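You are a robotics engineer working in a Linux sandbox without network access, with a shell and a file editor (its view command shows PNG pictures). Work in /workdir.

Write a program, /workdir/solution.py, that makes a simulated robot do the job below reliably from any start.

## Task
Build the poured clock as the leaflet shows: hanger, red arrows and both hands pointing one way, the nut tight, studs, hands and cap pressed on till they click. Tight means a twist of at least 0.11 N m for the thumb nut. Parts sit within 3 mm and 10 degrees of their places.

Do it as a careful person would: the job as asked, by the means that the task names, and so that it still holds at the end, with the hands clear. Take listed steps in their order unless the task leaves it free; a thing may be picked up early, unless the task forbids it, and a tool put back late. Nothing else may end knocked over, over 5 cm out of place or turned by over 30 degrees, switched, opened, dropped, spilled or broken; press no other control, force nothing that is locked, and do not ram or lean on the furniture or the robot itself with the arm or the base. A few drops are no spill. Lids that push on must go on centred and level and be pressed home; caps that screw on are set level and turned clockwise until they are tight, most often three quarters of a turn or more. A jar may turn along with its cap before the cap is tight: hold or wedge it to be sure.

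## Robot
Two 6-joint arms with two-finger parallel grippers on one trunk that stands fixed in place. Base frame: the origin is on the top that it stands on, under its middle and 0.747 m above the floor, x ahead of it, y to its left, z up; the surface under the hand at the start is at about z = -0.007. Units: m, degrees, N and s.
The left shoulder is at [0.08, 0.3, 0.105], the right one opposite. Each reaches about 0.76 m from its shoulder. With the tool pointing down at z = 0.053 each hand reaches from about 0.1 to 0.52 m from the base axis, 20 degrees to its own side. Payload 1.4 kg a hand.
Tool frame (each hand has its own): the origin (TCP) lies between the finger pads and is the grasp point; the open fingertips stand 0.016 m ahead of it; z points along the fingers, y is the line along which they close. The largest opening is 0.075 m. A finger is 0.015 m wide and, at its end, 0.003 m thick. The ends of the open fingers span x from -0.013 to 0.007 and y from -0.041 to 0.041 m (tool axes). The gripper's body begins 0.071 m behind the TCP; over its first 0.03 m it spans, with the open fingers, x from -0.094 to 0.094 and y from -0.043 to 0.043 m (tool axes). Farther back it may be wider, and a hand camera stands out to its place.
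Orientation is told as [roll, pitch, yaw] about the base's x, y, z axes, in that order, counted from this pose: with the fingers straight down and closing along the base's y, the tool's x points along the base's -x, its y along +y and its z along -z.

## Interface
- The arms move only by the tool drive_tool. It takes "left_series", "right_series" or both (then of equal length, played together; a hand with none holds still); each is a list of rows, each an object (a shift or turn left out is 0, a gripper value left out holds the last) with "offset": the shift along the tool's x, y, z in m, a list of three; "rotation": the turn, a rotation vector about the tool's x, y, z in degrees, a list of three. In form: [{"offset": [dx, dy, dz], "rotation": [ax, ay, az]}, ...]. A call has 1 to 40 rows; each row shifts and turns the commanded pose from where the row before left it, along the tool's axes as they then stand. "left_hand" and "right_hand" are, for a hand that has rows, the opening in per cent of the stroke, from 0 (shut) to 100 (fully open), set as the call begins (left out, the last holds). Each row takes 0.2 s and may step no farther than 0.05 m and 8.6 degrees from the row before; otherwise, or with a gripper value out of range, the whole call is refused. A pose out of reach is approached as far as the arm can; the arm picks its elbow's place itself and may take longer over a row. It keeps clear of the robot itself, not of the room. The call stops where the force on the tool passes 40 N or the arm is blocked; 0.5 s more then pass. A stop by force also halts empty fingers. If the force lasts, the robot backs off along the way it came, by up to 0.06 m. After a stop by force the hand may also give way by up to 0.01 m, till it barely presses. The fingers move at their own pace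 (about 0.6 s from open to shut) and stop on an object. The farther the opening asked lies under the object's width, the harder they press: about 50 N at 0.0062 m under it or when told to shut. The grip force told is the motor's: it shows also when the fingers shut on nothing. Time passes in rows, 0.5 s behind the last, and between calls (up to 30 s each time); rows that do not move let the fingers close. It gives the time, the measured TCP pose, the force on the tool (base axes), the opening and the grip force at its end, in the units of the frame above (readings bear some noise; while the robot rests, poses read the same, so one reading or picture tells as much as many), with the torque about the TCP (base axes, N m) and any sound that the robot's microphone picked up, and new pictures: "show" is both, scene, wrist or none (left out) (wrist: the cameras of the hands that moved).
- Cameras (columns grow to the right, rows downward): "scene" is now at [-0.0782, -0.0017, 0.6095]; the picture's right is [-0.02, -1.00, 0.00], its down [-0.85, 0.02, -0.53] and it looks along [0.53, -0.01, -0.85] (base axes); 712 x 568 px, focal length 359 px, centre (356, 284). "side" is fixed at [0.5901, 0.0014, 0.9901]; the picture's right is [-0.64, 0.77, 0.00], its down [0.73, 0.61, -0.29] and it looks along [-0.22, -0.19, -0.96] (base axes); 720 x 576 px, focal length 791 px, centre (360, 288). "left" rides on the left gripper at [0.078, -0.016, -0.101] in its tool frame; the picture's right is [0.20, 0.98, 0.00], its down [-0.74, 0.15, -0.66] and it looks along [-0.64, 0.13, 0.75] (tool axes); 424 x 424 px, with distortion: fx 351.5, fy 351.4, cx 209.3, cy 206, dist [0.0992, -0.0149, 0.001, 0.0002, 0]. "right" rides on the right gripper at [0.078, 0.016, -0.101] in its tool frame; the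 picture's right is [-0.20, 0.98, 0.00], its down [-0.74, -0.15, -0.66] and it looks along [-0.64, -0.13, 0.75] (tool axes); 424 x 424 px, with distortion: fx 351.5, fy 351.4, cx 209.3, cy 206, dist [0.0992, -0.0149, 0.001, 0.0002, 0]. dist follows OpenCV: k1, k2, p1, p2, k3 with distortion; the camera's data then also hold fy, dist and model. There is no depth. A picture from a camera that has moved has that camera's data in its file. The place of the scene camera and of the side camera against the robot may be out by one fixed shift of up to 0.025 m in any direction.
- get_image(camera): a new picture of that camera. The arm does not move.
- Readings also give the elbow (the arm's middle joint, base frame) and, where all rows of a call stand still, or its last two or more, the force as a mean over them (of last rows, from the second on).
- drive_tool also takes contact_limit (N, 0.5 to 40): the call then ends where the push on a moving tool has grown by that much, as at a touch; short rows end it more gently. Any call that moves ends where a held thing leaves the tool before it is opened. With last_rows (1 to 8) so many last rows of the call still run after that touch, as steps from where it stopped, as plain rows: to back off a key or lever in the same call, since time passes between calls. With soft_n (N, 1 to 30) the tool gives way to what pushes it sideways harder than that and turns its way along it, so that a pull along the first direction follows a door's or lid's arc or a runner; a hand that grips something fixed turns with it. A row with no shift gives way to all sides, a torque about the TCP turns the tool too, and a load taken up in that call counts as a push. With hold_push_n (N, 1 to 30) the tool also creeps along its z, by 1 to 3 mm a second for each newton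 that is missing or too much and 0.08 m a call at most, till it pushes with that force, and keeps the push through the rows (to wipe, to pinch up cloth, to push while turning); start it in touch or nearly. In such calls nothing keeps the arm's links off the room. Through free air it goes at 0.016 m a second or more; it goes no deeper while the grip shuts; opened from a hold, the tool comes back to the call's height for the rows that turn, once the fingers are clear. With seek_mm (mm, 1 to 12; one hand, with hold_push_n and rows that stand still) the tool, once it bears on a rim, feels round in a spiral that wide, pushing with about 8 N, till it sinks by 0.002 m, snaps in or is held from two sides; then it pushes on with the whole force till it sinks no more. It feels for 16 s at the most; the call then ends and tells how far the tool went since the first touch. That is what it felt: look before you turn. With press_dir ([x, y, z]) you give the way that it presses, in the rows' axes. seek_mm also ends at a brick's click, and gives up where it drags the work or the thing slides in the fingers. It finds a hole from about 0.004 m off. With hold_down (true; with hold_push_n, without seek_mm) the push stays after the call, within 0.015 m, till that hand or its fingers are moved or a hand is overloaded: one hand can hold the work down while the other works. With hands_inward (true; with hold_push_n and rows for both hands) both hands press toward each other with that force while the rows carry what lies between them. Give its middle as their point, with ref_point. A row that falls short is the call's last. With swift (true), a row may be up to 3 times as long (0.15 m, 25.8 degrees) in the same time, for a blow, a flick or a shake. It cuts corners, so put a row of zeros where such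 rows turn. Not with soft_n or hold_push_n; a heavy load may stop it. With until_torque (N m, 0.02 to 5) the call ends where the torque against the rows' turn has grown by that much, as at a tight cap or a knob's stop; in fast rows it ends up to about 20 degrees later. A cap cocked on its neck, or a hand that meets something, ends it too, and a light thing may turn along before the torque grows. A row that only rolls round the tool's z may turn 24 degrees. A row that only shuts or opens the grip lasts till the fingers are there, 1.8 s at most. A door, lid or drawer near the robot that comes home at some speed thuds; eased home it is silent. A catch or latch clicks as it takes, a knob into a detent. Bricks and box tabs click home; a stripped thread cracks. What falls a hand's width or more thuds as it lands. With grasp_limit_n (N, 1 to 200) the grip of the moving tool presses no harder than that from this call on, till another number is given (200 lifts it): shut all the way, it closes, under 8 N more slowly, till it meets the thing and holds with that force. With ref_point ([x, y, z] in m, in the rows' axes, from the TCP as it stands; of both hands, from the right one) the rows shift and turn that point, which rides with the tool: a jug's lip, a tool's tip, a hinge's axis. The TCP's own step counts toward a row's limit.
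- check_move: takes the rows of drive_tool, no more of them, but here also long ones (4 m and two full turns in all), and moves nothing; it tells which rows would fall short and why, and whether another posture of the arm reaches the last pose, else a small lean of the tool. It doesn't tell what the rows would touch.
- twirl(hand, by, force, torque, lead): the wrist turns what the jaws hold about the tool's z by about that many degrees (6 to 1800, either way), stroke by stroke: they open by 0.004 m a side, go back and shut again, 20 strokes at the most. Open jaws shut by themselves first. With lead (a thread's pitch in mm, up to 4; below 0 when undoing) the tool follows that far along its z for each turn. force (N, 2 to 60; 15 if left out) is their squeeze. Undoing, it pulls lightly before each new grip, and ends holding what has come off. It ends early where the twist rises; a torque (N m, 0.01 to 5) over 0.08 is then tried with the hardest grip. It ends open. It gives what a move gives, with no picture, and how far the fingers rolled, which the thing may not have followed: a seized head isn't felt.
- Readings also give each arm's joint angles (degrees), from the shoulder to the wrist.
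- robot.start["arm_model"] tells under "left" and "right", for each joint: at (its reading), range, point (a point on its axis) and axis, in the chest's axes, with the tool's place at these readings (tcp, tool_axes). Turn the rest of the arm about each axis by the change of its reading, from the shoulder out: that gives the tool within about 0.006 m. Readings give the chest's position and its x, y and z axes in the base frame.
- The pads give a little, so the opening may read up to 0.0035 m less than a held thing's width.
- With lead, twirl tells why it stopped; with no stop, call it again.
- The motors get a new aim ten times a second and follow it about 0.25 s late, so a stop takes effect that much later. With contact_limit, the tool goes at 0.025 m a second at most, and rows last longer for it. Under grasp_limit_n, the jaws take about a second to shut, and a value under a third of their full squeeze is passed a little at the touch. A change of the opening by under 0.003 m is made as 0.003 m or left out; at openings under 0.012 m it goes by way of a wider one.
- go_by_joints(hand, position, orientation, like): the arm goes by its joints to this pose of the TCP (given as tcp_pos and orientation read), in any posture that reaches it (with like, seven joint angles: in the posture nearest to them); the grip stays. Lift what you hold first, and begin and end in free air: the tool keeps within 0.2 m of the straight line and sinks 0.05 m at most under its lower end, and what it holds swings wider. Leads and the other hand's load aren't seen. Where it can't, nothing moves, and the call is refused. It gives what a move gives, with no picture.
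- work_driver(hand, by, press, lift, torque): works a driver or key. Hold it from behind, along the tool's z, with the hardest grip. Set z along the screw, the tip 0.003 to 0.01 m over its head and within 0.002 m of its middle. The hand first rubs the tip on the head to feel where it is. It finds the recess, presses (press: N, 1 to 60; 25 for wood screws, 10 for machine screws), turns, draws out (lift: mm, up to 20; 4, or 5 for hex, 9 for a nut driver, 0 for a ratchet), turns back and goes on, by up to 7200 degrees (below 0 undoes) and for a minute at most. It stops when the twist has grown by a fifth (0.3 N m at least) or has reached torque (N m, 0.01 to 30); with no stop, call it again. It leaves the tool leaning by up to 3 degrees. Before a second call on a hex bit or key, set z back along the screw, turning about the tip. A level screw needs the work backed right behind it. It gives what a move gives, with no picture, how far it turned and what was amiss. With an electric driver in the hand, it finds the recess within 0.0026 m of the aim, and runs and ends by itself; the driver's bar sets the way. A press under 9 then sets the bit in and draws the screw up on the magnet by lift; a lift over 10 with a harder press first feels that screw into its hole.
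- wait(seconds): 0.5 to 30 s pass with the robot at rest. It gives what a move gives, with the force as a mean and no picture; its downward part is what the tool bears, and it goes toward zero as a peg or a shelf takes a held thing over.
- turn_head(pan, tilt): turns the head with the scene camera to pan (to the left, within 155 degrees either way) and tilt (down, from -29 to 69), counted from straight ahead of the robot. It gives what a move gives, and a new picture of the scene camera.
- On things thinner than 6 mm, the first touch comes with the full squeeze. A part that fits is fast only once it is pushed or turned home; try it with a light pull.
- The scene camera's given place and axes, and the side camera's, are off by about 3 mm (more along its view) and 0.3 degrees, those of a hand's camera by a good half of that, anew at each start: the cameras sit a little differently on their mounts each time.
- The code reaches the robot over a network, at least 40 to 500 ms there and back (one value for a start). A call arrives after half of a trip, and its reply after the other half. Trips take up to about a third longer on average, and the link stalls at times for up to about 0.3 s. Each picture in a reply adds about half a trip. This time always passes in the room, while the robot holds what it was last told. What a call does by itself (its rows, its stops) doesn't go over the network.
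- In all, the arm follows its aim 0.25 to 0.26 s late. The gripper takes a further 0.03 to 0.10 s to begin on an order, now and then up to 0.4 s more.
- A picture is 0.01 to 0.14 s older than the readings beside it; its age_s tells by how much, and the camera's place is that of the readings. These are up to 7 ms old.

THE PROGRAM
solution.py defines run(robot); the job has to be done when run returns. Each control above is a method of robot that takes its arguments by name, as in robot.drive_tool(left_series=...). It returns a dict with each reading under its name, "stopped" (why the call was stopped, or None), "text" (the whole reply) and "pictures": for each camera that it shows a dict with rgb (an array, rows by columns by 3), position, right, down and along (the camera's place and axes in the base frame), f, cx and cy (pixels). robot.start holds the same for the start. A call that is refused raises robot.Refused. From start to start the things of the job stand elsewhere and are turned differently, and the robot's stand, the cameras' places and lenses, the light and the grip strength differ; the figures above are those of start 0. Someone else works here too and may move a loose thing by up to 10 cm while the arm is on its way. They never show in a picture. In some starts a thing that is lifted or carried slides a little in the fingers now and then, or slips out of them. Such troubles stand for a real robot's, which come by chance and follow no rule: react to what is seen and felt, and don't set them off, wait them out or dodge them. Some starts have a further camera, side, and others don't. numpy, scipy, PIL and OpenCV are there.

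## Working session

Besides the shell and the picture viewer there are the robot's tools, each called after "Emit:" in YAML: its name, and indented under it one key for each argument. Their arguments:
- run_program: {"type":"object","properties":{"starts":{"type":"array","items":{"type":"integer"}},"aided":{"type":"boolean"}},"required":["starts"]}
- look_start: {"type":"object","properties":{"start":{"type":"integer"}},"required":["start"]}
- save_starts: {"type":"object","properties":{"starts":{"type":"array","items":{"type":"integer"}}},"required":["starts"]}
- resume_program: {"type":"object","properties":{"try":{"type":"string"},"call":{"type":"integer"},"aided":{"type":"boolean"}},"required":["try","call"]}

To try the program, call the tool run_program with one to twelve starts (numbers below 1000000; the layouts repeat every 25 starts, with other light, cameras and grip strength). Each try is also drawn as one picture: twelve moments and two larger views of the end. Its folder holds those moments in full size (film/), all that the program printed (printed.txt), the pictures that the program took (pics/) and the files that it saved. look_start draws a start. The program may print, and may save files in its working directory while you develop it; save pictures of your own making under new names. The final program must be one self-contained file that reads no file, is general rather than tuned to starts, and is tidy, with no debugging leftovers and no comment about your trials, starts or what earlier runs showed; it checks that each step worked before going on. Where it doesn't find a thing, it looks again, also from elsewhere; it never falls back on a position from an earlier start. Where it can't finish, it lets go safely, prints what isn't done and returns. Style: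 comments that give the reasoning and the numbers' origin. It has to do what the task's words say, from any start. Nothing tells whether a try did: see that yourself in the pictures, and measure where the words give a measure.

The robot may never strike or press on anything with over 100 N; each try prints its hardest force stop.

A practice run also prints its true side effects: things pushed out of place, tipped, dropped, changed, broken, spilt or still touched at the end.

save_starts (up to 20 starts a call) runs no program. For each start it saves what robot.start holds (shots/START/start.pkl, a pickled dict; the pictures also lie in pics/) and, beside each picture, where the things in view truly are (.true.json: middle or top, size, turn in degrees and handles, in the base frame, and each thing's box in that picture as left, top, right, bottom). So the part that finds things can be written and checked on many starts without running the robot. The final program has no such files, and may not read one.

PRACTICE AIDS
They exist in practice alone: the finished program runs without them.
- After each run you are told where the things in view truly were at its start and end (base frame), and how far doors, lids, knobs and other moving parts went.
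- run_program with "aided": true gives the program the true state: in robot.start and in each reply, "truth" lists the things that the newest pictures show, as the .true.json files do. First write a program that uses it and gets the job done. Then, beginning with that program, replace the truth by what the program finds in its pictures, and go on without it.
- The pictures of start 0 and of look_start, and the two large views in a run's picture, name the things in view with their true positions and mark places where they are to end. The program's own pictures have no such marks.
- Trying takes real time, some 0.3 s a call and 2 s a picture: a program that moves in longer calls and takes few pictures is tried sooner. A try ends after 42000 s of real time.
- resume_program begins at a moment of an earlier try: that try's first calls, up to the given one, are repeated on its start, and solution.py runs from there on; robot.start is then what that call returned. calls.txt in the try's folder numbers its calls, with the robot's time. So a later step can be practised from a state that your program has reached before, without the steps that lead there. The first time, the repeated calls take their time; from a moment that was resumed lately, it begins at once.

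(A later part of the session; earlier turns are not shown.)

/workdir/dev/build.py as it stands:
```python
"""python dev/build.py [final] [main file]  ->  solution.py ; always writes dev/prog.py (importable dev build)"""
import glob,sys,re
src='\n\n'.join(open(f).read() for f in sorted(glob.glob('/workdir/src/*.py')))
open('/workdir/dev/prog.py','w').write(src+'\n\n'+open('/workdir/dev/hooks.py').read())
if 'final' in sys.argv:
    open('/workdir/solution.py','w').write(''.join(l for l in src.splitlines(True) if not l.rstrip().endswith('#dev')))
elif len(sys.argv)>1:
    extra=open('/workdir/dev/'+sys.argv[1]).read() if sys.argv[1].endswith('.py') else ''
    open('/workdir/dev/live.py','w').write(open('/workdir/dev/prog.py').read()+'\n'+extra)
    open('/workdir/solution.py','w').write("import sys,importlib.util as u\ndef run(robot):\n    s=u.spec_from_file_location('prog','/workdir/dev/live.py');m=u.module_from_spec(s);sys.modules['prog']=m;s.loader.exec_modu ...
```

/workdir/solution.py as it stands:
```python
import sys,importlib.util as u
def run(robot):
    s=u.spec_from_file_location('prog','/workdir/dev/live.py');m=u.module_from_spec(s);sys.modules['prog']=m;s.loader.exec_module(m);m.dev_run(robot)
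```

```bash
cd /workdir; for d in runs dev shots keep pics v; do echo $d $(find $d -type f | wc -l); done; rm -rf runs/096_*/{ov,ck,pics,film}; for s in 178 179 180 181 182 183 187 188 189 190; do rm -rf runs/097_start$s/{ov,ck,pics}; done; find . -type f | wc -l; cat src/d_vision.py
```

```text
runs 13078
dev 111
shots 780
keep 23
pics 0
v 10
4671
# ------------------------------------------------------------------ pictures

def ramp(value, zero, one):
    return np.clip((value - zero) / (one - zero), 0, 1)


def chroma(rgb):
    """Log ratios red/green and blue/green, which shade hardly changes, and log brightness."""
    level = cv2.GaussianBlur(rgb.astype(np.float32), (0, 0), 0.7) + 6
    red, green, blue = np.moveaxis(np.log(level), -1, 0)
    return np.dstack([red - green, blue - green, np.log(level.mean(2))])


def table_colour(rgb):
    """The green top is the reference that takes out a camera's colour cast. A cast trades
    red for blue, so the sum of both ratios still tells green from grey."""
    pixels = chroma(rgb)[::3, ::3].reshape(-1, 3)
    red, blue, light = pixels.T
    green = (abs(red + blue + 0.29) < 0.13) & (abs(red - blue) < 0.55) & (light > 4.2)
    return np.median(pixels[green], 0) if green.mean() > 0.06 else None


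class Picture:
    def __init__(self, data, camera, reference):
        self.rgb, self.camera = data["rgb"], camera
        self.size = np.array(self.rgb.shape[1::-1])
        self.focal = np.array([data["f"], data.get("fy", data["f"])])
        self.centre = np.array([data["cx"], data["cy"]])
        self.lens = np.array(data.get("dist", np.zeros(5)), float)
        self.clear = np.ones(self.rgb.shape[:2], np.uint8)      # 0 where the robot is in the way
        # The square root evens out the grain; colour counts half as much again as brightness.
        root = np.sqrt(self.rgb.astype(np.float32) + 4)
        self.tone = 1.5 * root - 0.5 * root.mean(2, keepdims=True)
        red, blue, light = np.moveaxis(chroma(self.rgb) - np.float32(reference), -1, 0)
        layers = [*self.classes(red, blue, light), *self.edge_field()]
        self.layers = {0: np.dstack(np.float16(layers))}        # half precision, to save memory
        # Glints on a knob have no tint, and a face that mirrors the lamp is white all over.
        glint = cv2.getStructuringElement(cv2.MORPH_ELLIPSE, (7, 7))
        glare = ramp(light, 0.25, 0.4) * ramp(
            cv2.morphologyEx(light.copy(), cv2.MORPH_TOPHAT, np.ones((45, 45))), 0.15, 0.3)
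        self.tints = {name: cv2.morphologyEx(tint + 0.7 * glare, cv2.MORPH_CLOSE, glint)
                      for name, tint in (("stud", 0.5 * red - blue), ("cap", red.copy()))}

    def classes(self, red, blue, light):
        """Membership of each colour class; the limits lie midway between the kit's colours."""
        neutral = np.hypot(red - 0.12, blue - 0.15)
        paling = 0 if isinstance(self.camera.parent, Arm) else 0.14     # of a stud seen from afar
        # Only the ink round about tells the leaflet's paper from a pale wall or top.
        paper = cv2.morphologyEx(light.copy(), cv2.MORPH_CLOSE, np.ones((15, 15)))
        ink = cv2.blur(np.float32(paper - light > 0.25), (31, 31))
        return [ramp(np.hypot(red, blue), 0.12, 0.06),
                ramp(neutral, 0.11, 0.05) * ramp(light, -0.55, -0.25),
                ramp(neutral, 0.2, 0.12) * ramp(light, -0.25, -0.55),
                ramp(ink, 0.04, 0.12) * ramp(paper, -0.3, 0) * ramp(red + blue, 0.06, 0.14),
                ramp(red - blue, 0.35, 0.5) * ramp(red, 0.8, 0.6) * ramp(blue, -0.65, -0.45),
                ramp(paling - blue - 0.5 * red, 0.29, 0.44) * ramp(red + paling, 0.89, 0.74),
                ramp(red, 0.5, 0.8) * ramp(blue, -0.35, -0.15) * ramp(red - blue, 0.2, 0.45),
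                ramp(np.maximum(blue - 0.05, -red), 0.18, 0.35)]

    def edge_field(self):
        """Thin edges as vectors of twice their angle: blurred, lines stay and texture cancels."""
        smooth = cv2.GaussianBlur(self.tone, (0, 0), 0.9)
        dx, dy = cv2.Sobel(smooth, -1, 1, 0) / 8, cv2.Sobel(smooth, -1, 0, 1) / 8
        cosine, sine = (dx * dx - dy * dy).sum(2), 2 * (dx * dy).sum(2)
        power = np.hypot(cosine, sine) + 1e-9
        strength = np.sqrt(power)
        weight = ramp(strength, 0.06, 0.25) * ramp(
            strength / cv2.dilate(strength, np.ones((3, 3))), 0.6, 1.0) / power
        return cosine * weight, sine * weight

    def patches(self, thing):
        """Centres and areas of the patches that have the thing's colour."""
        member = self.layers[0][..., int(thing.shape.spots[0, 3])] * self.clear
        _, labels, _, centres = cv2.connectedComponentsWithStats(
            cv2.morphologyEx(np.uint8(member > 0.3), cv2.MORPH_CLOSE, np.ones((3, 3))))
        areas = np.bincount(labels.ravel(), member.ravel())
        keep = np.flatnonzero(areas[1:] > 1.5) + 1
        return centres[keep], areas[keep]

    def project(self, points):
        """Pixels of points in camera axes; those behind it land far outside."""
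        flat = points[..., :2] / np.maximum(points[..., 2:], 1e-3)
        r2 = np.minimum((flat ** 2).sum(-1, keepdims=True), 2)
        k1, k2, p1, p2, _ = self.lens
        skew = np.clip(2 * flat @ [[p2], [p1]], -0.1, 0.1)
        bent = flat * (1 + k1 * r2 + k2 * r2 ** 2 + skew) + r2 * [p2, p1]
        return bent * self.focal + self.centre

    def on_level(self, pixels, z):
        """Where the pixels' rays meet a level plane, in base axes."""
        flat = cv2.undistortPoints(((pixels - self.centre) / self.focal)[:, None], np.eye(3),
                                   self.lens)[:, 0]
        pose = self.camera.pose
        rays = np.c_[flat, np.ones(len(flat))] @ pose[:3, :3].T
        return pose[:3, 3] + rays * ((z - pose[2, 3]) / np.minimum(rays[:, 2:], -1e-3))

    def shows(self, pixels, masked=True):
        inside = ((pixels > 3) & (pixels < self.size - 4)).all(-1)
        if not masked:
            return inside
        cell = np.where(inside[..., None], pixels + 0.5, 0).astype(int)
        return inside & (self.clear[cell[..., 1], cell[..., 0]] > 0)

    def sample(self, pixels, layer, blur):
        """Values of the colour classes (0 to 7) or of the edge field (8, 9), blurred."""
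        if blur not in self.layers:
            full = np.float32(self.layers[0]) * self.clear[..., None]
            small = full if blur < 3 else cv2.blur(full, (3, 3))[::2, ::2]
            self.layers[blur] = np.float16(
                cv2.GaussianBlur(small, (0, 0), blur if blur < 3 else blur / 2))
        inside = self.shows(pixels, False)
        cell = np.where(inside[..., None], pixels / (1 if blur < 3 else 2) + 0.5, 0).astype(int)
        return self.layers[blur][cell[..., 1], cell[..., 0], layer] * np.float32(inside)

    def along_edge(self, pixels, normals, blur):
        """How much edge there is at the pixels that runs across the normals."""
        nx, ny = normals.T
        return (self.sample(pixels, 8, blur) * (nx * nx - ny * ny)
                + self.sample(pixels, 9, blur) * 2 * nx * ny)

    def colour_match(self, poses, spots, blur):
        pixels = self.project(apply(poses, spots[:, :3]))
        return self.sample(pixels, spots[:, 3].astype(int), blur) @ spots[:, 4]

    def cover(self, knob):
        """How much more of a knob's silhouette has its tint than has not, in mm squared."""
        pose, inside = knob.within(self.camera), np.zeros_like(self.clear)
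        for _, corners in knob.shape.solids:
            self.fill(inside, apply(pose, corners), 1)
        tint = self.tints[knob.name]
        ground = np.percentile(tint[cv2.dilate(inside, np.ones((15, 15))) > 0], 25)
        member = ramp(tint[inside & self.clear > 0] - ground, 0.15, 0.5)
        return (2 * member - 1).sum() * ((pose @ [*knob.shape.middle, 1])[Z] / self.focal[0]) ** 2

    def fill(self, mask, corners, value):
        """Paints a convex solid, given in camera axes, into the mask."""
        pixels = np.clip(self.project(corners), -3000, 3000).round().astype(np.int32)
        cv2.fillConvexPoly(mask, cv2.convexHull(pixels), value)

    def nearest_edges(self, pixels, normals, reach):
        """For each pixel the offset along its normal to a near, strong edge, and its strength."""
        steps = np.arange(-reach - 1.5, reach + 1.6, 0.5)
        line = pixels[:, None] + steps[:, None] * normals[:, None]
        tone = sum(cv2.remap(self.tone, np.float32(line + k * normals[:, None, ::-1] * [-1, 1]),
                             None, cv2.INTER_CUBIC, borderMode=cv2.BORDER_REPLICATE)
                   for k in (-1, 0, 1))
        # The square root would draw an edge to its dark side, so it is undone to locate one.
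        contrast, slope = (norm(t[:, 3:-1] - t[:, 1:-3] + (t[:, 4:] - t[:, :-4]) / 2, axis=2) / 6
                           for t in (tone, tone ** 2))
        before, here, after = slope[:, :-2], slope[:, 1:-1], slope[:, 2:]
        contrast, steps = contrast[:, 1:-1], steps[3:-3]
        peak = (here >= before) & (here > after) & (contrast > 0.2)
        merit = peak * np.minimum(contrast, 1.5) * np.exp(-0.5 * (steps / (0.6 * reach)) ** 2)
        best = np.arange(len(pixels)), merit.argmax(1)
        curve = np.minimum(before[best] - 2 * here[best] + after[best], -1e-6)
        offset = steps[best[1]] + peak[best] * 0.25 * (before[best] - after[best]) / curve
        found = pixels + offset[:, None] * normals
        in_view = self.along_edge(found, normals, 0) >= 0
        return offset, np.minimum(contrast[best], 1) * peak[best] * in_view

    def tint_edges(self, name, pixels, normals, reach):
        """The same for the edge of a knob's tint, which shade does not disturb."""
        outward = np.sign(((pixels - pixels.mean(0)) * normals).sum(1))
        steps = np.arange(-reach - 2, reach + 2.1, 0.5)
        line = pixels[:, None] + np.outer(outward, steps)[..., None] * normals[:, None]
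        tint = cv2.remap(self.tints[name], np.float32(line), None, cv2.INTER_LINEAR,
                         borderMode=cv2.BORDER_REPLICATE)
        tint -= tint.min(1, keepdims=True)
        rise = np.clip(tint.max(1, keepdims=True), 0.3, 0.8)
        inside = ramp(tint / rise, 0.3, 0.7)
        offsets = outward * (steps[0] - 0.25 + inside.sum(1) / 2)
        # Against a dark ground the tint spreads by a pixel; a sharp edge there corrects that.
        nudges, sharp = self.nearest_edges(pixels + offsets[:, None] * normals, normals, 1.5)
        return offsets + 0.8 * nudges * (sharp > 0), inside[:, 0] * (1 - inside[:, -1])


def hidden(points, eye, blockers):
    """Which points (base axes) are hidden from the eye by (shape, pose) pairs."""
    out = np.zeros(len(points), bool)
    rays = points - eye
    rays /= norm(rays, axis=1, keepdims=True)
    for shape, pose in blockers:
        size = norm(shape.corners, axis=1).max()
        near = np.flatnonzero(norm(np.cross(rays, pose[:3, 3] - eye), axis=1) < size)
        ends = apply(inv(pose), np.r_[points[near], [eye]])
        for planes, _ in shape.solids if len(near) else []:
            height = ends @ planes[:, :3].T + planes[:, 3] + 0.15
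            start, end = height[:-1], height[-1]
            cut = start / (start - end + 1e-9)
            enter = np.where(start > 0, np.where(end > 0, 9, cut), 0).max(1)
            leave = np.where(end > 0, np.where(start > 0, -9, cut), 1).min(1)
            out[near] |= enter < leave
    return out


class Outline:
    """The edge points and colour spots of a thing that a picture should show."""

    def __init__(self, picture, thing, blockers):
        self.picture, self.thing = picture, thing
        pose, eye = thing.pose, picture.camera.pose[:3, 3]
        # A held thing lies partly before the fingers, so their mask won't do for it.
        masked = thing.parent is not picture.camera.parent
        blockers = [(other.shape, place) for other, place in blockers.items()
                    if other is not thing or len(thing.shape.solids) > 1]
        if not masked and thing.shape.solids:
            blockers.append((thing.parent.shape, thing.parent.pose))
        edges = thing.shape.edges
        sight = apply(inv(pose), eye[None]) - edges[:, :3]
        left, right = (sight * edges[:, 6:9]).sum(1) > 0, (sight * edges[:, 9:12]).sum(1) > 0
        plain = (sight * (edges[:, 6:9] + edges[:, 9:12])).sum(1) > 0.7 * norm(sight, axis=1)
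        edges = edges[(left ^ right) | (plain & (edges[:, 12] > 0))]    # not at a grazing angle
        self.by_tint = thing.name in KNOBS and masked and thing.root.name != "holder"
        if self.by_tint:                # only the silhouette counts
            beside = apply(pose, edges[:, :3] + 0.2 * (edges[:, 6:9] + edges[:, 9:12]))
            edges = edges[~hidden(2 * beside - eye, eye, [(thing.shape, pose)])]
        pixels = picture.project(apply(thing.within(picture.camera), edges[:, :3]))
        # Points closer than 2.5 pixels would tell the same.
        keep = np.unique(np.floor(pixels / 2.5) @ [1, 1e4], return_index=True)[1]
        keep = keep[picture.shows(pixels[keep], masked)]
        self.edges = edges[keep][~hidden(apply(pose, edges[keep, :3]), eye, blockers)]
        spots = thing.shape.spots[:None if len(self.edges) else 0]
        if thing.name in KNOBS:         # its spots lie inside it
            blockers = [blocker for blocker in blockers if blocker[0] is not thing.shape]
        self.spots = spots[~hidden(apply(pose, spots[:, :3]), eye, blockers)]

    def trace(self, pose):
        """Pixels and normals of the edge points, and the pixels' slopes for the thing's twist."""
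        points, project = self.edges[:, :3], self.picture.project
        pixels = project(apply(pose, points))
        along = project(apply(pose, points + 0.01 * self.edges[:, 3:6])) - pixels
        normals = along[:, ::-1] * [1, -1] / (norm(along, axis=1, keepdims=True) + 1e-12)
        slopes = (project(apply(pose @ twist(1e-5 * np.eye(6)), points)) - pixels) / 1e-5
        return pixels, normals, np.moveaxis(slopes, 0, -1)

    def colour_share(self):
        """How well the spots in view have their colours; a half if there are none."""
        pose = self.thing.within(self.picture.camera)
        spots = self.spots[self.picture.shows(self.picture.project(apply(pose, self.spots[:, :3])))]
        return ((self.picture.colour_match(pose, spots, 0) + 0.05)
                / (np.maximum(spots[:, 4], 0).sum() + 0.1))


def rough_fit(outline, riders, random, span):
    """Where the doubt spans several pixels, tries poses drawn from it against ever less
    blurred edges and colours, within some span (mm and degrees). What rides on the thing
    helps. Gives the change of the mean."""
    picture, thing = outline.picture, outline.thing
    pose, slopes = thing.seen_from(picture.camera)
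    cov = slopes @ thing.belief.cov @ slopes.T + np.diag(doubt(0.01, 0.01, 0.01, 0.01) ** 2)
    root = np.linalg.cholesky(inv(inv(cov) + np.diag(doubt(span, 99, 99, span) ** -2)))
    flow = outline.trace(pose)[2].reshape(-1, 6) @ root / np.sqrt(len(outline.edges))
    _, sizes, modes = np.linalg.svd(flow, full_matrices=False)
    if sizes[0] < 1.2:
        return 0
    modes = modes @ root.T
    points, normals, spots = [], [], []
    parts = [outline] + [rider for rider in riders if len(rider.edges)]
    for part in parts:
        local = part.thing.within(thing)
        points.append(apply(local, part.edges[:, :3]))
        normals.append(part.trace(pose @ local)[1])
        spots.append(np.c_[apply(local, part.spots[:, :3]), part.spots[:, 3:]])
    points, normals, spots = (np.concatenate(a) for a in (points, normals, spots))
    some = random.permutation(len(points))[:160]
    count = int(np.clip(40 * np.prod(np.hypot(1, sizes / 6)), 300, 2500))
    draws = random.normal(0, 1.3, (count, 6))
    draws[0] = 0
    for blur in (7, 4, 4, 2, 2, 1)[0 if sizes[0] > 12 else 2 if sizes[0] > 4 else 3:]:
        poses = pose @ twist(draws @ modes)
        pixels = picture.project(apply(poses, points[some]))
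        merit = (picture.along_edge(pixels, normals[some], blur).mean(1) * (1 + 1.2 * blur)
                 + picture.colour_match(poses, spots, blur) / (1 + len(parts))
                 - 0.004 * (draws ** 2).sum(1))
        best = draws[np.argsort(-merit)[:count // 30]]
        nudge = random.normal(0, 1, (count // 2, 6)) / np.hypot(1.5, sizes / (0.5 * blur))
        draws = np.r_[best, np.resize(best, nudge.shape) + nudge]
    return thing.belief.cov @ slopes.T @ inv(cov) @ (best[0] @ modes)


def fine_fit(outline, prior):
    """Pulls the outline onto the picture's edges, as an iterated Kalman update from the mean
    prior. Gives the share of the points that then lie on an edge."""
    picture, thing, belief = outline.picture, outline.thing, outline.thing.belief
    for reach in (4, 3, 2, 1.5):
        pose, slopes = thing.seen_from(picture.camera)
        pixels, normals, flow = outline.trace(pose)
        if outline.by_tint:
            offsets, strength = picture.tint_edges(thing.name, pixels, normals, reach)
        else:
            offsets, strength = picture.nearest_edges(pixels, normals, reach)
        rows = np.einsum("nk,nkj->nj", normals, flow)
        misses = offsets + rows @ slopes @ (belief.mean - prior)
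        # Blur makes a thing look 0.3 pixels bigger or smaller; that is not taken for distance.
        swell = ((pixels - pixels.mean(0)) * normals).sum(1)
        swell *= 0.3 / (swell.std() + abs(swell.mean()) + 1e-6)
        left = offsets
        for _ in range(3):
            # Edges are found within 0.4 pixels, but only some 60 of them err independently.
            weights = strength / (1 + (left / (0.25 * reach)) ** 2) / (1 + len(rows) / 60) / 0.16
            system = np.c_[swell, rows, misses] * np.sqrt(weights)[:, None]
            small = np.linalg.qr(np.r_[system, np.eye(1, 8), np.zeros((7, 8))], mode="r")[1:7, 1:]
            change = belief.gain(small[:, :6] @ slopes) @ small[:, 6]
            left = misses - rows @ slopes @ change
        belief.mean = prior + change
    belief.mean = prior
    belief.update(small[:, :6] @ slopes, small[:, 6])
    return np.mean((abs(left) < (1 if outline.by_tint else 0.8)) & (strength > 0))
```

```bash
cd /workdir; grep -n "stroke\|spin" runs/097_start186/log.txt | cut -c1-200 | head -60
```

```text
334:   spin 3.7
411:   stroke 0 0 height 5.9 drift 2.8
428:   stroke 240 0 height 5.4 drift 1.6
442:   stroke 480 0 height 4.8 drift 0.8
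456:   stroke 720 0 height 4.1 drift 0.6
470:   stroke 960 0 height 3.5 drift -1.2
484:   stroke 1200 0 height 2.8 drift -2.1
498:   stroke 1440 0 height 2.1 drift -3.6
512:   stroke 1680 0 height 1.5 drift -3.7
526:   stroke 1920 0 height 0.7 drift -4.4
540:   stroke 2160 0 height 0.2 drift -5.7
552:   stroke 2260 1 height 0.2 drift -5.8
564:   stroke 2360 2 height 0.2 drift -3.7
```

```bash
cd /workdir/dev; cp ../solution.py ../keep/stub.py; python build.py final && python lint.py; wc ../solution.py; grep -n "#dev\|log(\|checkpoint\|truth\|open(\|pickle\|DEV" ../solution.py | head; sed -n 1,60p ../solution.py; cp ../solution.py ../keep/final_v2.py
```

```text
unused globals ['_', 'run']
unused methods []
attrs never read []
unknown attrs ['copy']
2764 lines; >100: []
  2763  17765 145415 ../solution.py
530:    red, green, blue = np.moveaxis(np.log(level), -1, 0)
531:    return np.dstack([red - green, blue - green, np.log(level.mean(2))])
1742:                    yield abs(np.log(size)) + min((point - ray[-1])[Z] / 16, 1), point
"""Builds the poured clock of the leaflet.

The arms are soft and their readings are some degrees out, while the parts fit within
tenths of a millimetre. So one Kalman filter keeps the errors of both arms and of the
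cameras together with the poses of all things, and every picture updates it by fitting the
things' edges. Each part is brought over its seat by that filter, finds the last half
millimetre by touch, and is looked at again before the next one is taken.

Lengths are millimetres and angles radians, except at the robot's interface.
"""
import contextlib
import copy
import itertools
import re

import cv2
import numpy as np
from numpy.linalg import inv, norm
from scipy.spatial import ConvexHull, QhullError
from scipy.spatial.transform import Rotation

DEG = np.pi / 180
X, Y, Z = range(3)


class Trouble(Exception):
    """A step did not work out; it may be tried again."""


class Stopped(Trouble):
    """The robot ended a move early."""


class NoWay(Trouble):
    """Something stands between an arm and its goal."""


# A degenerate fit or pose counts as a step gone wrong, too.
FAULTS = (Trouble, ValueError, IndexError, ArithmeticError, QhullError, cv2.error)


# ------------------------------------------------------------------ poses

def shift(x=0.0, y=0.0, z=0.0):
    pose = np.eye(4)
    pose[:3, 3] = x, y, z
    return pose


def turn(axis, angle):
    """The pose turned about one axis; an array of angles gives an array of poses."""
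    pose = np.tile(np.eye(4), np.shape(angle) + (1, 1))
    a, b = (axis + 1) % 3, (axis + 2) % 3
    pose[..., a, a] = pose[..., b, b] = np.cos(angle)
    pose[..., b, a] = np.sin(angle)
    pose[..., a, b] = -np.sin(angle)
    return pose


def twist(six):
```

Emit:
run_program:
  starts: [210,211,212,213,214,215,216,217,218,219]
  aided: false

```text
start 210: the program ran to its end; ended at 1091 s after 668 calls; force stops 0; side effects: none; picture: runs/098_start210/film.png
truly, at the start (base frame, m): clock holder middle [0.389, 0.05, 0.009], turned 110.0 degrees; clock movement middle [0.268, 0.36, 0.021], turned -34.0 degrees; steel hanger middle [0.426, -0.151, 0.011], turned -92.0 degrees; rubber washer middle [0.287, -0.145, 0.012], turned 178.0 degrees; poured dial middle [0.429, 0.308, 0.03], turned -166.0 degrees; steel washer middle [0.285, -0.195, 0.011], turned 178.0 degrees; thumb nut middle [0.283, -0.245, 0.014], turned 178.0 degrees; hour stud middle [0.232, 0.001, -0.001], turned 13.0 degrees; hour stud middle [0.197, -0.217, -0.001], turned 71.0 degrees; hour stud middle [0.171, -0.117, -0.001], turned -118.0 degrees; hour stud middle [0.53, -0.179, -0.001], turned -22.0 degrees; hour hand middle [0.441, -0.217, 0.014], turned 88.0 degrees; minute hand middle [0.425, -0.266, 0.014], turned 88.0 degrees; red cap middle [0.593, -0.173, -0.002], turned 143.0 degrees; wooden puck middle [0.429, 0.308, 0.01], turned 154.0 degrees; parts board middle [0.37, -0.209, 0.005], turned -92.0 degrees
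truly, at the end (base frame, m): clock holder middle [0.389, 0.05, 0.009], turned 110.0 degrees; clock movement middle [0.401, 0.054, 0.033], turned 110.0 degrees; steel hanger middle [0.381, 0.041, 0.022], turned 121.0 degrees; rubber washer middle [0.4, 0.054, 0.024], turned -162.0 degrees; poured dial middle [0.4, 0.054, 0.028], turned 118.0 degrees; steel washer middle [0.401, 0.054, 0.031], turned -151.0 degrees; thumb nut middle [0.401, 0.054, 0.036], turned -163.0 degrees; hour stud middle [0.372, 0.107, 0.033], turned 41.0 degrees; hour stud middle [0.453, 0.082, 0.033], turned -70.0 degrees; hour stud middle [0.428, 0.001, 0.033], turned 6.0 degrees; hour hand middle [0.386, 0.048, 0.046], turned 111.0 degrees; minute hand middle [0.373, 0.042, 0.053], turned 112.0 degrees; red cap middle [0.401, 0.054, 0.062], turned -164.0 degrees; parts board middle [0.37, -0.209, 0.005], turned -92.0 degrees; wooden puck middle [0.429, 0.308, 0.01], turned 154.0 degrees
the movement is not seen where it should be
The clock is built.

start 211: the program ran to its end; ended at 1269 s after 733 calls; force stops 0; side effects: none; picture: runs/098_start211/film.png
truly, at the start (base frame, m): clock holder middle [0.383, 0.171, 0.009], turned -8.0 degrees; clock movement middle [0.212, 0.19, 0.021], turned 83.0 degrees; steel hanger middle [0.455, -0.069, 0.011], turned -94.0 degrees; rubber washer middle [0.316, -0.058, 0.012], turned 176.0 degrees; poured dial middle [0.346, 0.355, 0.03], turned -152.0 degrees; steel washer middle [0.312, -0.108, 0.011], turned 176.0 degrees; thumb nut middle [0.308, -0.158, 0.014], turned 176.0 degrees; hour stud middle [0.482, -0.26, -0.001], turned -77.0 degrees; hour stud middle [0.252, -0.191, -0.001], turned 128.0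 degrees; hour stud middle [0.233, 0.076, -0.001], turned 81.0 degrees; hour stud middle [0.21, 0.032, -0.001], turned -116.0 degrees; hour hand middle [0.467, -0.135, 0.013], turned 86.0 degrees; minute hand middle [0.45, -0.184, 0.013], turned 86.0 degrees; red cap middle [0.261, 0.0, -0.002], turned 72.0 degrees; wooden puck middle [0.346, 0.355, 0.01], turned 168.0 degrees; parts board middle [0.396, -0.125, 0.005], turned -94.0 degrees
truly, at the end (base frame, m): clock holder middle [0.383, 0.171, 0.009], turned -8.0 degrees; clock movement middle [0.382, 0.158, 0.033], turned -8.0 degrees; steel hanger middle [0.387, 0.182, 0.022], turned -10.0 degrees; rubber washer middle [0.382, 0.158, 0.024], turned -149.0 degrees; poured dial middle [0.382, 0.158, 0.028], turned -8.0 degrees; steel washer middle [0.382, 0.158, 0.031], turned -149.0 degrees; thumb nut middle [0.382, 0.158, 0.036], turned -142.0 degrees; hour stud middle [0.441, 0.151, 0.033], turned -35.0 degrees; hour stud middle [0.374, 0.099, 0.033], turned 120.0 degrees; hour stud middle [0.39, 0.218, 0.033], turned 114.0 degrees; hour stud middle [0.322, 0.166, 0.033], turned -83.0 degrees; hour hand middle [0.384, 0.174, 0.046], turned -8.0 degrees; minute hand middle [0.387, 0.188, 0.053], turned -9.0 degrees; red cap middle [0.382, 0.158, 0.062], turned 103.0 degrees; wooden puck middle [0.346, 0.355, 0.01], turned 168.0 degrees
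The clock is built.

start 212: the program ran to its end; ended at 1028 s after 706 calls; force stops 0; side effects: none; picture: runs/098_start212/film.png
truly, at the start (base frame, m): clock holder middle [0.392, 0.01, 0.015], turned 80.0 degrees; clock movement middle [0.306, 0.207, 0.027], turned 134.0 degrees; steel hanger middle [0.38, -0.167, 0.017], turned -87.0 degrees; rubber washer middle [0.241, -0.173, 0.018], turned -177.0 degrees; poured dial middle [0.478, 0.298, 0.036], turned -124.0 degrees; steel washer middle [0.244, -0.223, 0.017], turned -177.0 degrees; thumb nut middle [0.246, -0.273, 0.02], turned -177.0 degrees; hour stud middle [0.351, -0.196, 0.012], turned -175.0 degrees; hour stud middle [0.243, -0.317, 0.013], turned 98.0 degrees; hour stud middle [0.49, -0.165, 0.005], turned -145.0 degrees; hour stud middle [0.159, -0.157, 0.005], turned 54.0 degrees; hour hand middle [0.401, -0.231, 0.019], turned 93.0 degrees; minute hand middle [0.389, -0.281, 0.019], turned 93.0 degrees; red cap middle [0.179, 0.087, 0.004], turned 135.0 degrees; wooden puck middle [0.478, 0.298, 0.016], turned -164.0 degrees; parts board middle [0.329, -0.229, 0.011], turned -87.0 degrees
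truly, at the end (base frame, m): clock holder middle [0.392, 0.01, 0.015], turned 80.0 degrees; clock movement middle [0.403, 0.007, 0.039], turned 79.0 degrees; steel hanger middle [0.38, 0.011, 0.028], turned 81.0 degrees; rubber washer middle [0.403, 0.007, 0.03], turned -172.0 degrees; poured dial middle [0.403, 0.007, 0.034], turned 76.0 degrees; steel washer middle [0.403, 0.007, 0.037], turned -155.0 degrees; thumb nut middle [0.403, 0.007, 0.042], turned -141.0 degrees; hour stud middle [0.418, 0.065, 0.039], turned -62.0 degrees; hour stud middle [0.461, -0.008, 0.039], turned 163.0 degrees; hour stud middle [0.388, -0.051, 0.039], turned 81.0 degrees; hour stud middle [0.345, 0.022, 0.039], turned 60.0 degrees; hour hand middle [0.387, 0.01, 0.052], turned 80.0 degrees; minute hand middle [0.374, 0.012, 0.059], turned 81.0 degrees; red cap middle [0.403, 0.007, 0.068], turned 55.0 degrees; parts board middle [0.329, -0.229, 0.011], turned -87.0 degrees; wooden puck middle [0.477, 0.298, 0.016], turned -164.0 degrees
the stud is not seen where it should be
The clock is built.

start 213: the program ran to its end; ended at 1217 s after 705 calls; force stops 0; side effects: none; picture: runs/098_start213/film.png
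truly, at the start (base frame, m): clock holder middle [0.43, -0.268, 0.016], turned 122.0 degrees; clock movement middle [0.299, -0.44, 0.028], turned -75.0 degrees; steel hanger middle [0.607, -0.345, 0.018], turned -48.0 degrees; rubber washer middle [0.504, -0.438, 0.019], turned -138.0 degrees; poured dial middle [0.344, -0.052, 0.037], turned -118.0 degrees; steel washer middle [0.537, -0.476, 0.018], turned -138.0 degrees; thumb nut middle [0.571, -0.513, 0.021], turned -138.0 degrees; hour stud middle [0.723, -0.303, 0.006], turned -138.0 degrees; hour stud middle [0.326, -0.341, 0.006], turned 130.0 degrees; hour stud middle [0.746, -0.323, 0.006], turned -153.0 degrees; hour stud middle [0.612, -0.521, 0.014], turned -148.0 degrees; hour hand middle [0.664, -0.382, 0.02], turned 132.0 degrees; minute hand middle [0.687, -0.429, 0.02], turned 132.0 degrees; red cap middle [0.296, -0.171, 0.005], turned -84.0 degrees; wooden puck middle [0.344, -0.052, 0.017], turned -158.0 degrees
truly, at the end (base frame, m): clock holder middle [0.43, -0.268, 0.016], turned 122.0 degrees; clock movement middle [0.441, -0.263, 0.04], turned 122.0 degrees; steel hanger middle [0.421, -0.276, 0.029], turned 124.0 degrees; rubber washer middle [0.441, -0.262, 0.031], turned -113.0 degrees; poured dial middle [0.44, -0.262, 0.035], turned 121.0 degrees; steel washer middle [0.441, -0.262, 0.038], turned -116.0 degrees; thumb nut middle [0.441, -0.263, 0.043], turned -119.0 degrees; hour stud middle [0.471, -0.313, 0.039], turned -136.0 degrees; hour stud middle [0.389, -0.293, 0.039], turned 142.0 degrees; hour stud middle [0.491, -0.231, 0.039], turned -110.0 degrees; hour stud middle [0.409, -0.211, 0.039], turned -119.0 degrees; hour hand middle [0.427, -0.271, 0.053], turned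 122.0 degrees; minute hand middle [0.415, -0.279, 0.06], turned 123.0 degrees; red cap middle [0.441, -0.263, 0.069], turned -112.0 degrees
The clock is built.

start 214: the program ran to its end; ended at 1471 s after 1012 calls; force stops 0; side effects: none; picture: runs/098_start214/film.png
truly, at the start (base frame, m): clock holder middle [0.269, 0.113, 0.012], turned 23.0 degrees; clock movement middle [0.102, 0.07, 0.024], turned 118.0 degrees; steel hanger middle [0.347, -0.124, 0.015], turned -94.0 degrees; rubber washer middle [0.208, -0.115, 0.015], turned 176.0 degrees; poured dial middle [0.262, 0.315, 0.033], turned -170.0 degrees; steel washer middle [0.205, -0.165, 0.015], turned 176.0 degrees; thumb nut middle [0.202, -0.215, 0.018], turned 176.0 degrees; hour stud middle [0.125, -0.248, 0.003], turned -57.0 degrees; hour stud middle [0.106, -0.061, 0.003], turned -60.0 degrees; hour stud middle [0.456, -0.123, 0.003], turned -143.0 degrees; hour stud middle [0.466, -0.031, 0.003], turned 3.0 degrees; hour hand middle [0.36, -0.19, 0.017], turned 86.0 degrees; minute hand middle [0.343, -0.239, 0.017], turned 86.0 degrees; red cap middle [0.421, 0.049, 0.002], turned 73.0 degrees; parts board middle [0.289, -0.18, 0.008], turned -94.0 degrees; leaflet middle [0.582, 0.08, 0.129], turned -87.0 degrees
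truly, at the end (base frame, m): clock holder middle [0.269, 0.113, 0.012], turned 23.0 degrees; clock movement middle [0.275, 0.101, 0.036], turned 23.0 degrees; steel hanger middle [0.265, 0.123, 0.025], turned 25.0 degrees; rubber washer middle [0.275, 0.102, 0.028], turned -159.0 degrees; poured dial middle [0.275, 0.101, 0.031], turned 26.0 degrees; steel washer middle [0.276, 0.101, 0.035], turned 161.0 degrees; thumb nut middle [0.275, 0.101, 0.04], turned -136.0 degrees; hour stud middle [0.329, 0.127, 0.036], turned -68.0 degrees; hour stud middle [0.249, 0.155, 0.036], turned -21.0 degrees; hour stud middle [0.301, 0.047, 0.036], turned -96.0 degrees; hour stud middle [0.221, 0.074, 0.036], turned 50.0 degrees; hour hand middle [0.269, 0.116, 0.05], turned 23.0 degrees; minute hand middle [0.263, 0.129, 0.057], turned 23.0 degrees; red cap middle [0.275, 0.101, 0.066], turned 86.0 degrees; wooden puck middle [0.263, 0.313, 0.013], turned 150.0 degrees; parts board middle [0.289, -0.18, 0.008], turned -94.0 degrees
The clock is built.

start 215: the program ran to its end; ended at 1056 s after 679 calls; force stops 0; side effects: none; picture: runs/098_start215/film.png
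truly, at the start (base frame, m): clock holder middle [0.455, -0.176, 0.016], turned -131.0 degrees; clock movement middle [0.313, -0.241, 0.028], turned -136.0 degrees; steel hanger middle [0.608, -0.267, 0.018], turned -38.0 degrees; rubber washer middle [0.522, -0.377, 0.019], turned -128.0 degrees; poured dial middle [0.26, 0.018, 0.037], turned -64.0 degrees; steel washer middle [0.562, -0.408, 0.019], turned -128.0 degrees; thumb nut middle [0.601, -0.438, 0.022], turned -128.0 degrees; hour stud middle [0.752, -0.44, 0.007], turned -51.0 degrees; hour stud middle [0.625, -0.486, 0.015], turned 173.0 degrees; hour stud middle [0.738, -0.355, 0.007], turned -109.0 degrees; hour stud middle [0.667, -0.493, 0.007], turned -32.0 degrees; hour hand middle [0.67, -0.293, 0.021], turned 142.0 degrees; minute hand middle [0.701, -0.335, 0.021], turned 142.0 degrees; red cap middle [0.187, -0.229, 0.006], turned -34.0 degrees; parts board middle [0.622, -0.347, 0.012], turned -38.0 degrees; wooden puck middle [0.26, 0.018, 0.017], turned -104.0 degrees
truly, at the end (base frame, m): clock holder middle [0.455, -0.176, 0.016], turned -131.0 degrees; clock movement middle [0.445, -0.168, 0.04], turned -131.0 degrees; steel hanger middle [0.463, -0.185, 0.029], turned -132.0 degrees; rubber washer middle [0.445, -0.168, 0.031], turned -101.0 degrees; poured dial middle [0.445, -0.168, 0.035], turned -130.0 degrees; steel washer middle [0.445, -0.169, 0.039], turned -97.0 degrees; thumb nut middle [0.445, -0.168, 0.043], turned -103.0 degrees; hour stud middle [0.399, -0.13, 0.04], turned -139.0 degrees; hour stud middle [0.407, -0.214, 0.04], turned -156.0 degrees; hour stud middle [0.483, -0.122, 0.04], turned -3.0 degrees; hour hand middle [0.458, -0.179, 0.054], turned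 -131.0 degrees; minute hand middle [0.468, -0.188, 0.06], turned -131.0 degrees; red cap middle [0.445, -0.168, 0.07], turned -112.0 degrees
The clock is built.

start 216: the program ran to its end; ended at 944 s after 612 calls; force stops 0; side effects: none; picture: runs/098_start216/film.png
truly, at the start (base frame, m): clock holder middle [0.387, 0.133, 0.007], turned -84.0 degrees; clock movement middle [0.242, 0.081, 0.019], turned 8.0 degrees; steel hanger middle [0.519, -0.119, 0.009], turned -82.0 degrees; rubber washer middle [0.381, -0.138, 0.01], turned -172.0 degrees; poured dial middle [0.344, 0.349, 0.028], turned -140.0 degrees; steel washer middle [0.388, -0.187, 0.009], turned -172.0 degrees; thumb nut middle [0.395, -0.237, 0.012], turned -172.0 degrees; hour stud middle [0.526, 0.006, -0.003], turned 106.0 degrees; hour stud middle [0.243, -0.006, -0.003], turned -111.0 degrees; hour stud middle [0.164, 0.089, -0.003], turned -64.0 degrees; hour stud middle [0.277, -0.02, -0.003], turned -150.0 degrees; hour hand middle [0.545, -0.181, 0.011], turned 98.0 degrees; minute hand middle [0.538, -0.232, 0.011], turned 98.0 degrees; red cap middle [0.312, -0.003, -0.004], turned 158.0 degrees; parts board middle [0.473, -0.185, 0.003], turned -82.0 degrees; leaflet middle [0.656, 0.161, 0.123], turned -89.0 degrees
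truly, at the end (base frame, m): clock holder middle [0.387, 0.133, 0.007], turned -84.0 degrees; clock movement middle [0.375, 0.133, 0.031], turned -84.0 degrees; steel hanger middle [0.399, 0.135, 0.02], turned -85.0 degrees; rubber washer middle [0.375, 0.133, 0.022], turned -152.0 degrees; poured dial middle [0.375, 0.132, 0.026], turned -86.0 degrees; steel washer middle [0.375, 0.132, 0.029], turned -139.0 degrees; thumb nut middle [0.375, 0.133, 0.034], turned -130.0 degrees; hour stud middle [0.371, 0.192, 0.031], turned 110.0 degrees; hour stud middle [0.315, 0.128, 0.03], turned -86.0 degrees; hour stud middle [0.435, 0.136, 0.031], turned -19.0 degrees; hour stud middle [0.379, 0.072, 0.03], turned -126.0 degrees; hour hand middle [0.391, 0.135, 0.044], turned -83.0 degrees; minute hand middle [0.405, 0.136, 0.051], turned -84.0 degrees; red cap middle [0.375, 0.133, 0.06], turned 174.0 degrees; wooden puck middle [0.344, 0.348, 0.008], turned -180.0 degrees; parts board middle [0.473, -0.186, 0.003], turned -82.0 degrees
The clock is built.

start 217: the program ran to its end; ended at 892 s after 595 calls; force stops 0; side effects: none; picture: runs/098_start217/film.png
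truly, at the start (base frame, m): clock holder middle [0.362, 0.124, 0.008], turned -167.0 degrees; clock movement middle [0.2, 0.095, 0.02], turned -14.0 degrees; steel hanger middle [0.468, -0.063, 0.01], turned -91.0 degrees; rubber washer middle [0.329, -0.059, 0.011], turned 179.0 degrees; poured dial middle [0.319, 0.383, 0.029], turned -127.0 degrees; steel washer middle [0.327, -0.109, 0.01], turned 179.0 degrees; thumb nut middle [0.326, -0.159, 0.013], turned 179.0 degrees; hour stud middle [0.419, -0.207, 0.006], turned -63.0 degrees; hour stud middle [0.514, 0.031, -0.002], turned -32.0 degrees; hour stud middle [0.315, -0.018, -0.002], turned -121.0 degrees; hour stud middle [0.375, -0.275, -0.002], turned -121.0 degrees; hour hand middle [0.484, -0.128, 0.013], turned 89.0 degrees; minute hand middle [0.468, -0.178, 0.013], turned 89.0 degrees; red cap middle [0.166, -0.033, -0.003], turned -138.0 degrees; wooden puck middle [0.319, 0.383, 0.009], turned -167.0 degrees; parts board middle [0.412, -0.121, 0.004], turned -91.0 degrees
truly, at the end (base frame, m): clock holder middle [0.362, 0.124, 0.008], turned -167.0 degrees; clock movement middle [0.359, 0.136, 0.032], turned -166.0 degrees; steel hanger middle [0.365, 0.113, 0.021], turned -163.0 degrees; rubber washer middle [0.359, 0.136, 0.023], turned -159.0 degrees; poured dial middle [0.358, 0.136, 0.027], turned -166.0 degrees; steel washer middle [0.358, 0.136, 0.03], turned -142.0 degrees; thumb nut middle [0.359, 0.136, 0.035], turned -155.0 degrees; hour stud middle [0.417, 0.15, 0.032], turned -41.0 degrees; hour stud middle [0.344, 0.194, 0.032], turned 3.0 degrees; hour stud middle [0.3, 0.122, 0.032], turned -138.0 degrees; hour stud middle [0.372, 0.078, 0.032], turned -78.0 degrees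; hour hand middle [0.363, 0.12, 0.045], turned -166.0 degrees; minute hand middle [0.366, 0.106, 0.052], turned -166.0 degrees; red cap middle [0.359, 0.136, 0.061], turned -96.0 degrees; wooden puck middle [0.319, 0.383, 0.009], turned -167.0 degrees; parts board middle [0.412, -0.121, 0.004], turned -91.0 degrees
The clock is built.

start 218: the program ran to its end; ended at 1288 s after 663 calls; force stops 0; side effects: none; picture: runs/098_start218/film.png
truly, at the start (base frame, m): clock holder middle [0.444, 0.102, 0.009], turned 10.0 degrees; clock movement middle [0.164, 0.283, 0.021], turned -80.0 degrees; steel hanger middle [0.451, -0.132, 0.011], turned -106.0 degrees; rubber washer middle [0.318, -0.093, 0.012], turned 164.0 degrees; poured dial middle [0.391, 0.348, 0.03], turned -146.0 degrees; steel washer middle [0.304, -0.141, 0.011], turned 164.0 degrees; thumb nut middle [0.29, -0.189, 0.014], turned 164.0 degrees; hour stud middle [0.188, 0.141, -0.001], turned 160.0 degrees; hour stud middle [0.174, 0.021, -0.001], turned 164.0 degrees; hour stud middle [0.335, 0.043, -0.001], turned 47.0 degrees; hour stud middle [0.281, 0.045, -0.001], turned 83.0 degrees; hour hand middle [0.45, -0.199, 0.013], turned 74.0 degrees; minute hand middle [0.423, -0.243, 0.013], turned 74.0 degrees; red cap middle [0.313, 0.091, -0.002], turned -152.0 degrees; wooden puck middle [0.391, 0.348, 0.01], turned 174.0 degrees; parts board middle [0.383, -0.174, 0.005], turned -106.0 degrees
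truly, at the end (base frame, m): clock holder middle [0.444, 0.102, 0.009], turned 10.0 degrees; clock movement middle [0.446, 0.09, 0.033], turned 10.0 degrees; steel hanger middle [0.442, 0.114, 0.022], turned 8.0 degrees; rubber washer middle [0.445, 0.09, 0.024], turned -177.0 degrees; poured dial middle [0.445, 0.091, 0.028], turned 7.0 degrees; steel washer middle [0.446, 0.09, 0.031], turned -166.0 degrees; thumb nut middle [0.446, 0.09, 0.036], turned -171.0 degrees; hour stud middle [0.505, 0.098, 0.032], turned 178.0 degrees; hour stud middle [0.453, 0.031, 0.032], turned -159.0 degrees; hour stud middle [0.386, 0.083, 0.032], turned 65.0 degrees; hour stud middle [0.437, 0.15, 0.033], turned 110.0 degrees; hour hand middle [0.443, 0.106, 0.046], turned 9.0 degrees; minute hand middle [0.442, 0.12, 0.053], turned 8.0 degrees; red cap middle [0.446, 0.09, 0.062], turned 106.0 degrees; wooden puck middle [0.391, 0.347, 0.01], turned 174.0 degrees; parts board middle [0.383, -0.174, 0.005], turned -106.0 degrees
the dial is not seen where it should be
The clock is built.

start 219: the program ran to its end; ended at 1511 s after 1118 calls; force stops 0; side effects: none; picture: runs/098_start219/film.png
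truly, at the start (base frame, m): clock holder middle [0.317, 0.087, 0.015], turned 91.0 degrees; clock movement middle [0.119, 0.063, 0.027], turned 37.0 degrees; steel hanger middle [0.365, -0.125, 0.017], turned -80.0 degrees; rubber washer middle [0.228, -0.148, 0.018], turned -170.0 degrees; poured dial middle [0.28, 0.299, 0.036], turned -110.0 degrees; steel washer middle [0.236, -0.197, 0.017], turned -170.0 degrees; thumb nut middle [0.245, -0.246, 0.02], turned -170.0 degrees; hour stud middle [0.318, -0.171, 0.013], turned 156.0 degrees; hour stud middle [0.165, -0.02, 0.005], turned 99.0 degrees; hour stud middle [0.173, -0.119, 0.005], turned 9.0 degrees; hour stud middle [0.48, -0.233, 0.005], turned -128.0 degrees; hour hand middle [0.393, -0.186, 0.02], turned 100.0 degrees; minute hand middle [0.388, -0.237, 0.02], turned 100.0 degrees; red cap middle [0.119, 0.356, 0.004], turned 112.0 degrees; wooden puck middle [0.28, 0.299, 0.016], turned -150.0 degrees; parts board middle [0.322, -0.193, 0.011], turned -80.0 degrees
truly, at the end (base frame, m): clock holder middle [0.317, 0.087, 0.015], turned 91.0 degrees; clock movement middle [0.33, 0.088, 0.039], turned 91.0 degrees; steel hanger middle [0.307, 0.088, 0.028], turned 91.0 degrees; rubber washer middle [0.331, 0.088, 0.03], turned -144.0 degrees; poured dial middle [0.33, 0.088, 0.034], turned 87.0 degrees; steel washer middle [0.331, 0.088, 0.037], turned -158.0 degrees; thumb nut middle [0.33, 0.088, 0.042], turned -127.0 degrees; hour stud middle [0.39, 0.085, 0.039], turned -166.0 degrees; hour stud middle [0.27, 0.091, 0.039], turned 128.0 degrees; hour stud middle [0.333, 0.148, 0.039], turned 57.0 degrees; hour stud middle [0.327, 0.028, 0.039], turned -90.0 degrees; hour hand middle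 [0.314, 0.088, 0.052], turned 91.0 degrees; minute hand middle [0.3, 0.087, 0.059], turned 91.0 degrees; red cap middle [0.154, -0.023, 0.005], turned -38.0 degrees; wooden puck middle [0.28, 0.299, 0.016], turned -150.0 degrees; parts board middle [0.322, -0.192, 0.011], turned -81.0 degrees
the movement is not seen where it should be
the cap is not seen where it should be
the cap went down beside its place
the cap went down beside its place
the cap went down beside its place
the cap went down beside its place
the cap went down beside its place
the cap went down beside its place
Stopping: the cap could not be put in its place.
Not done: cap
```

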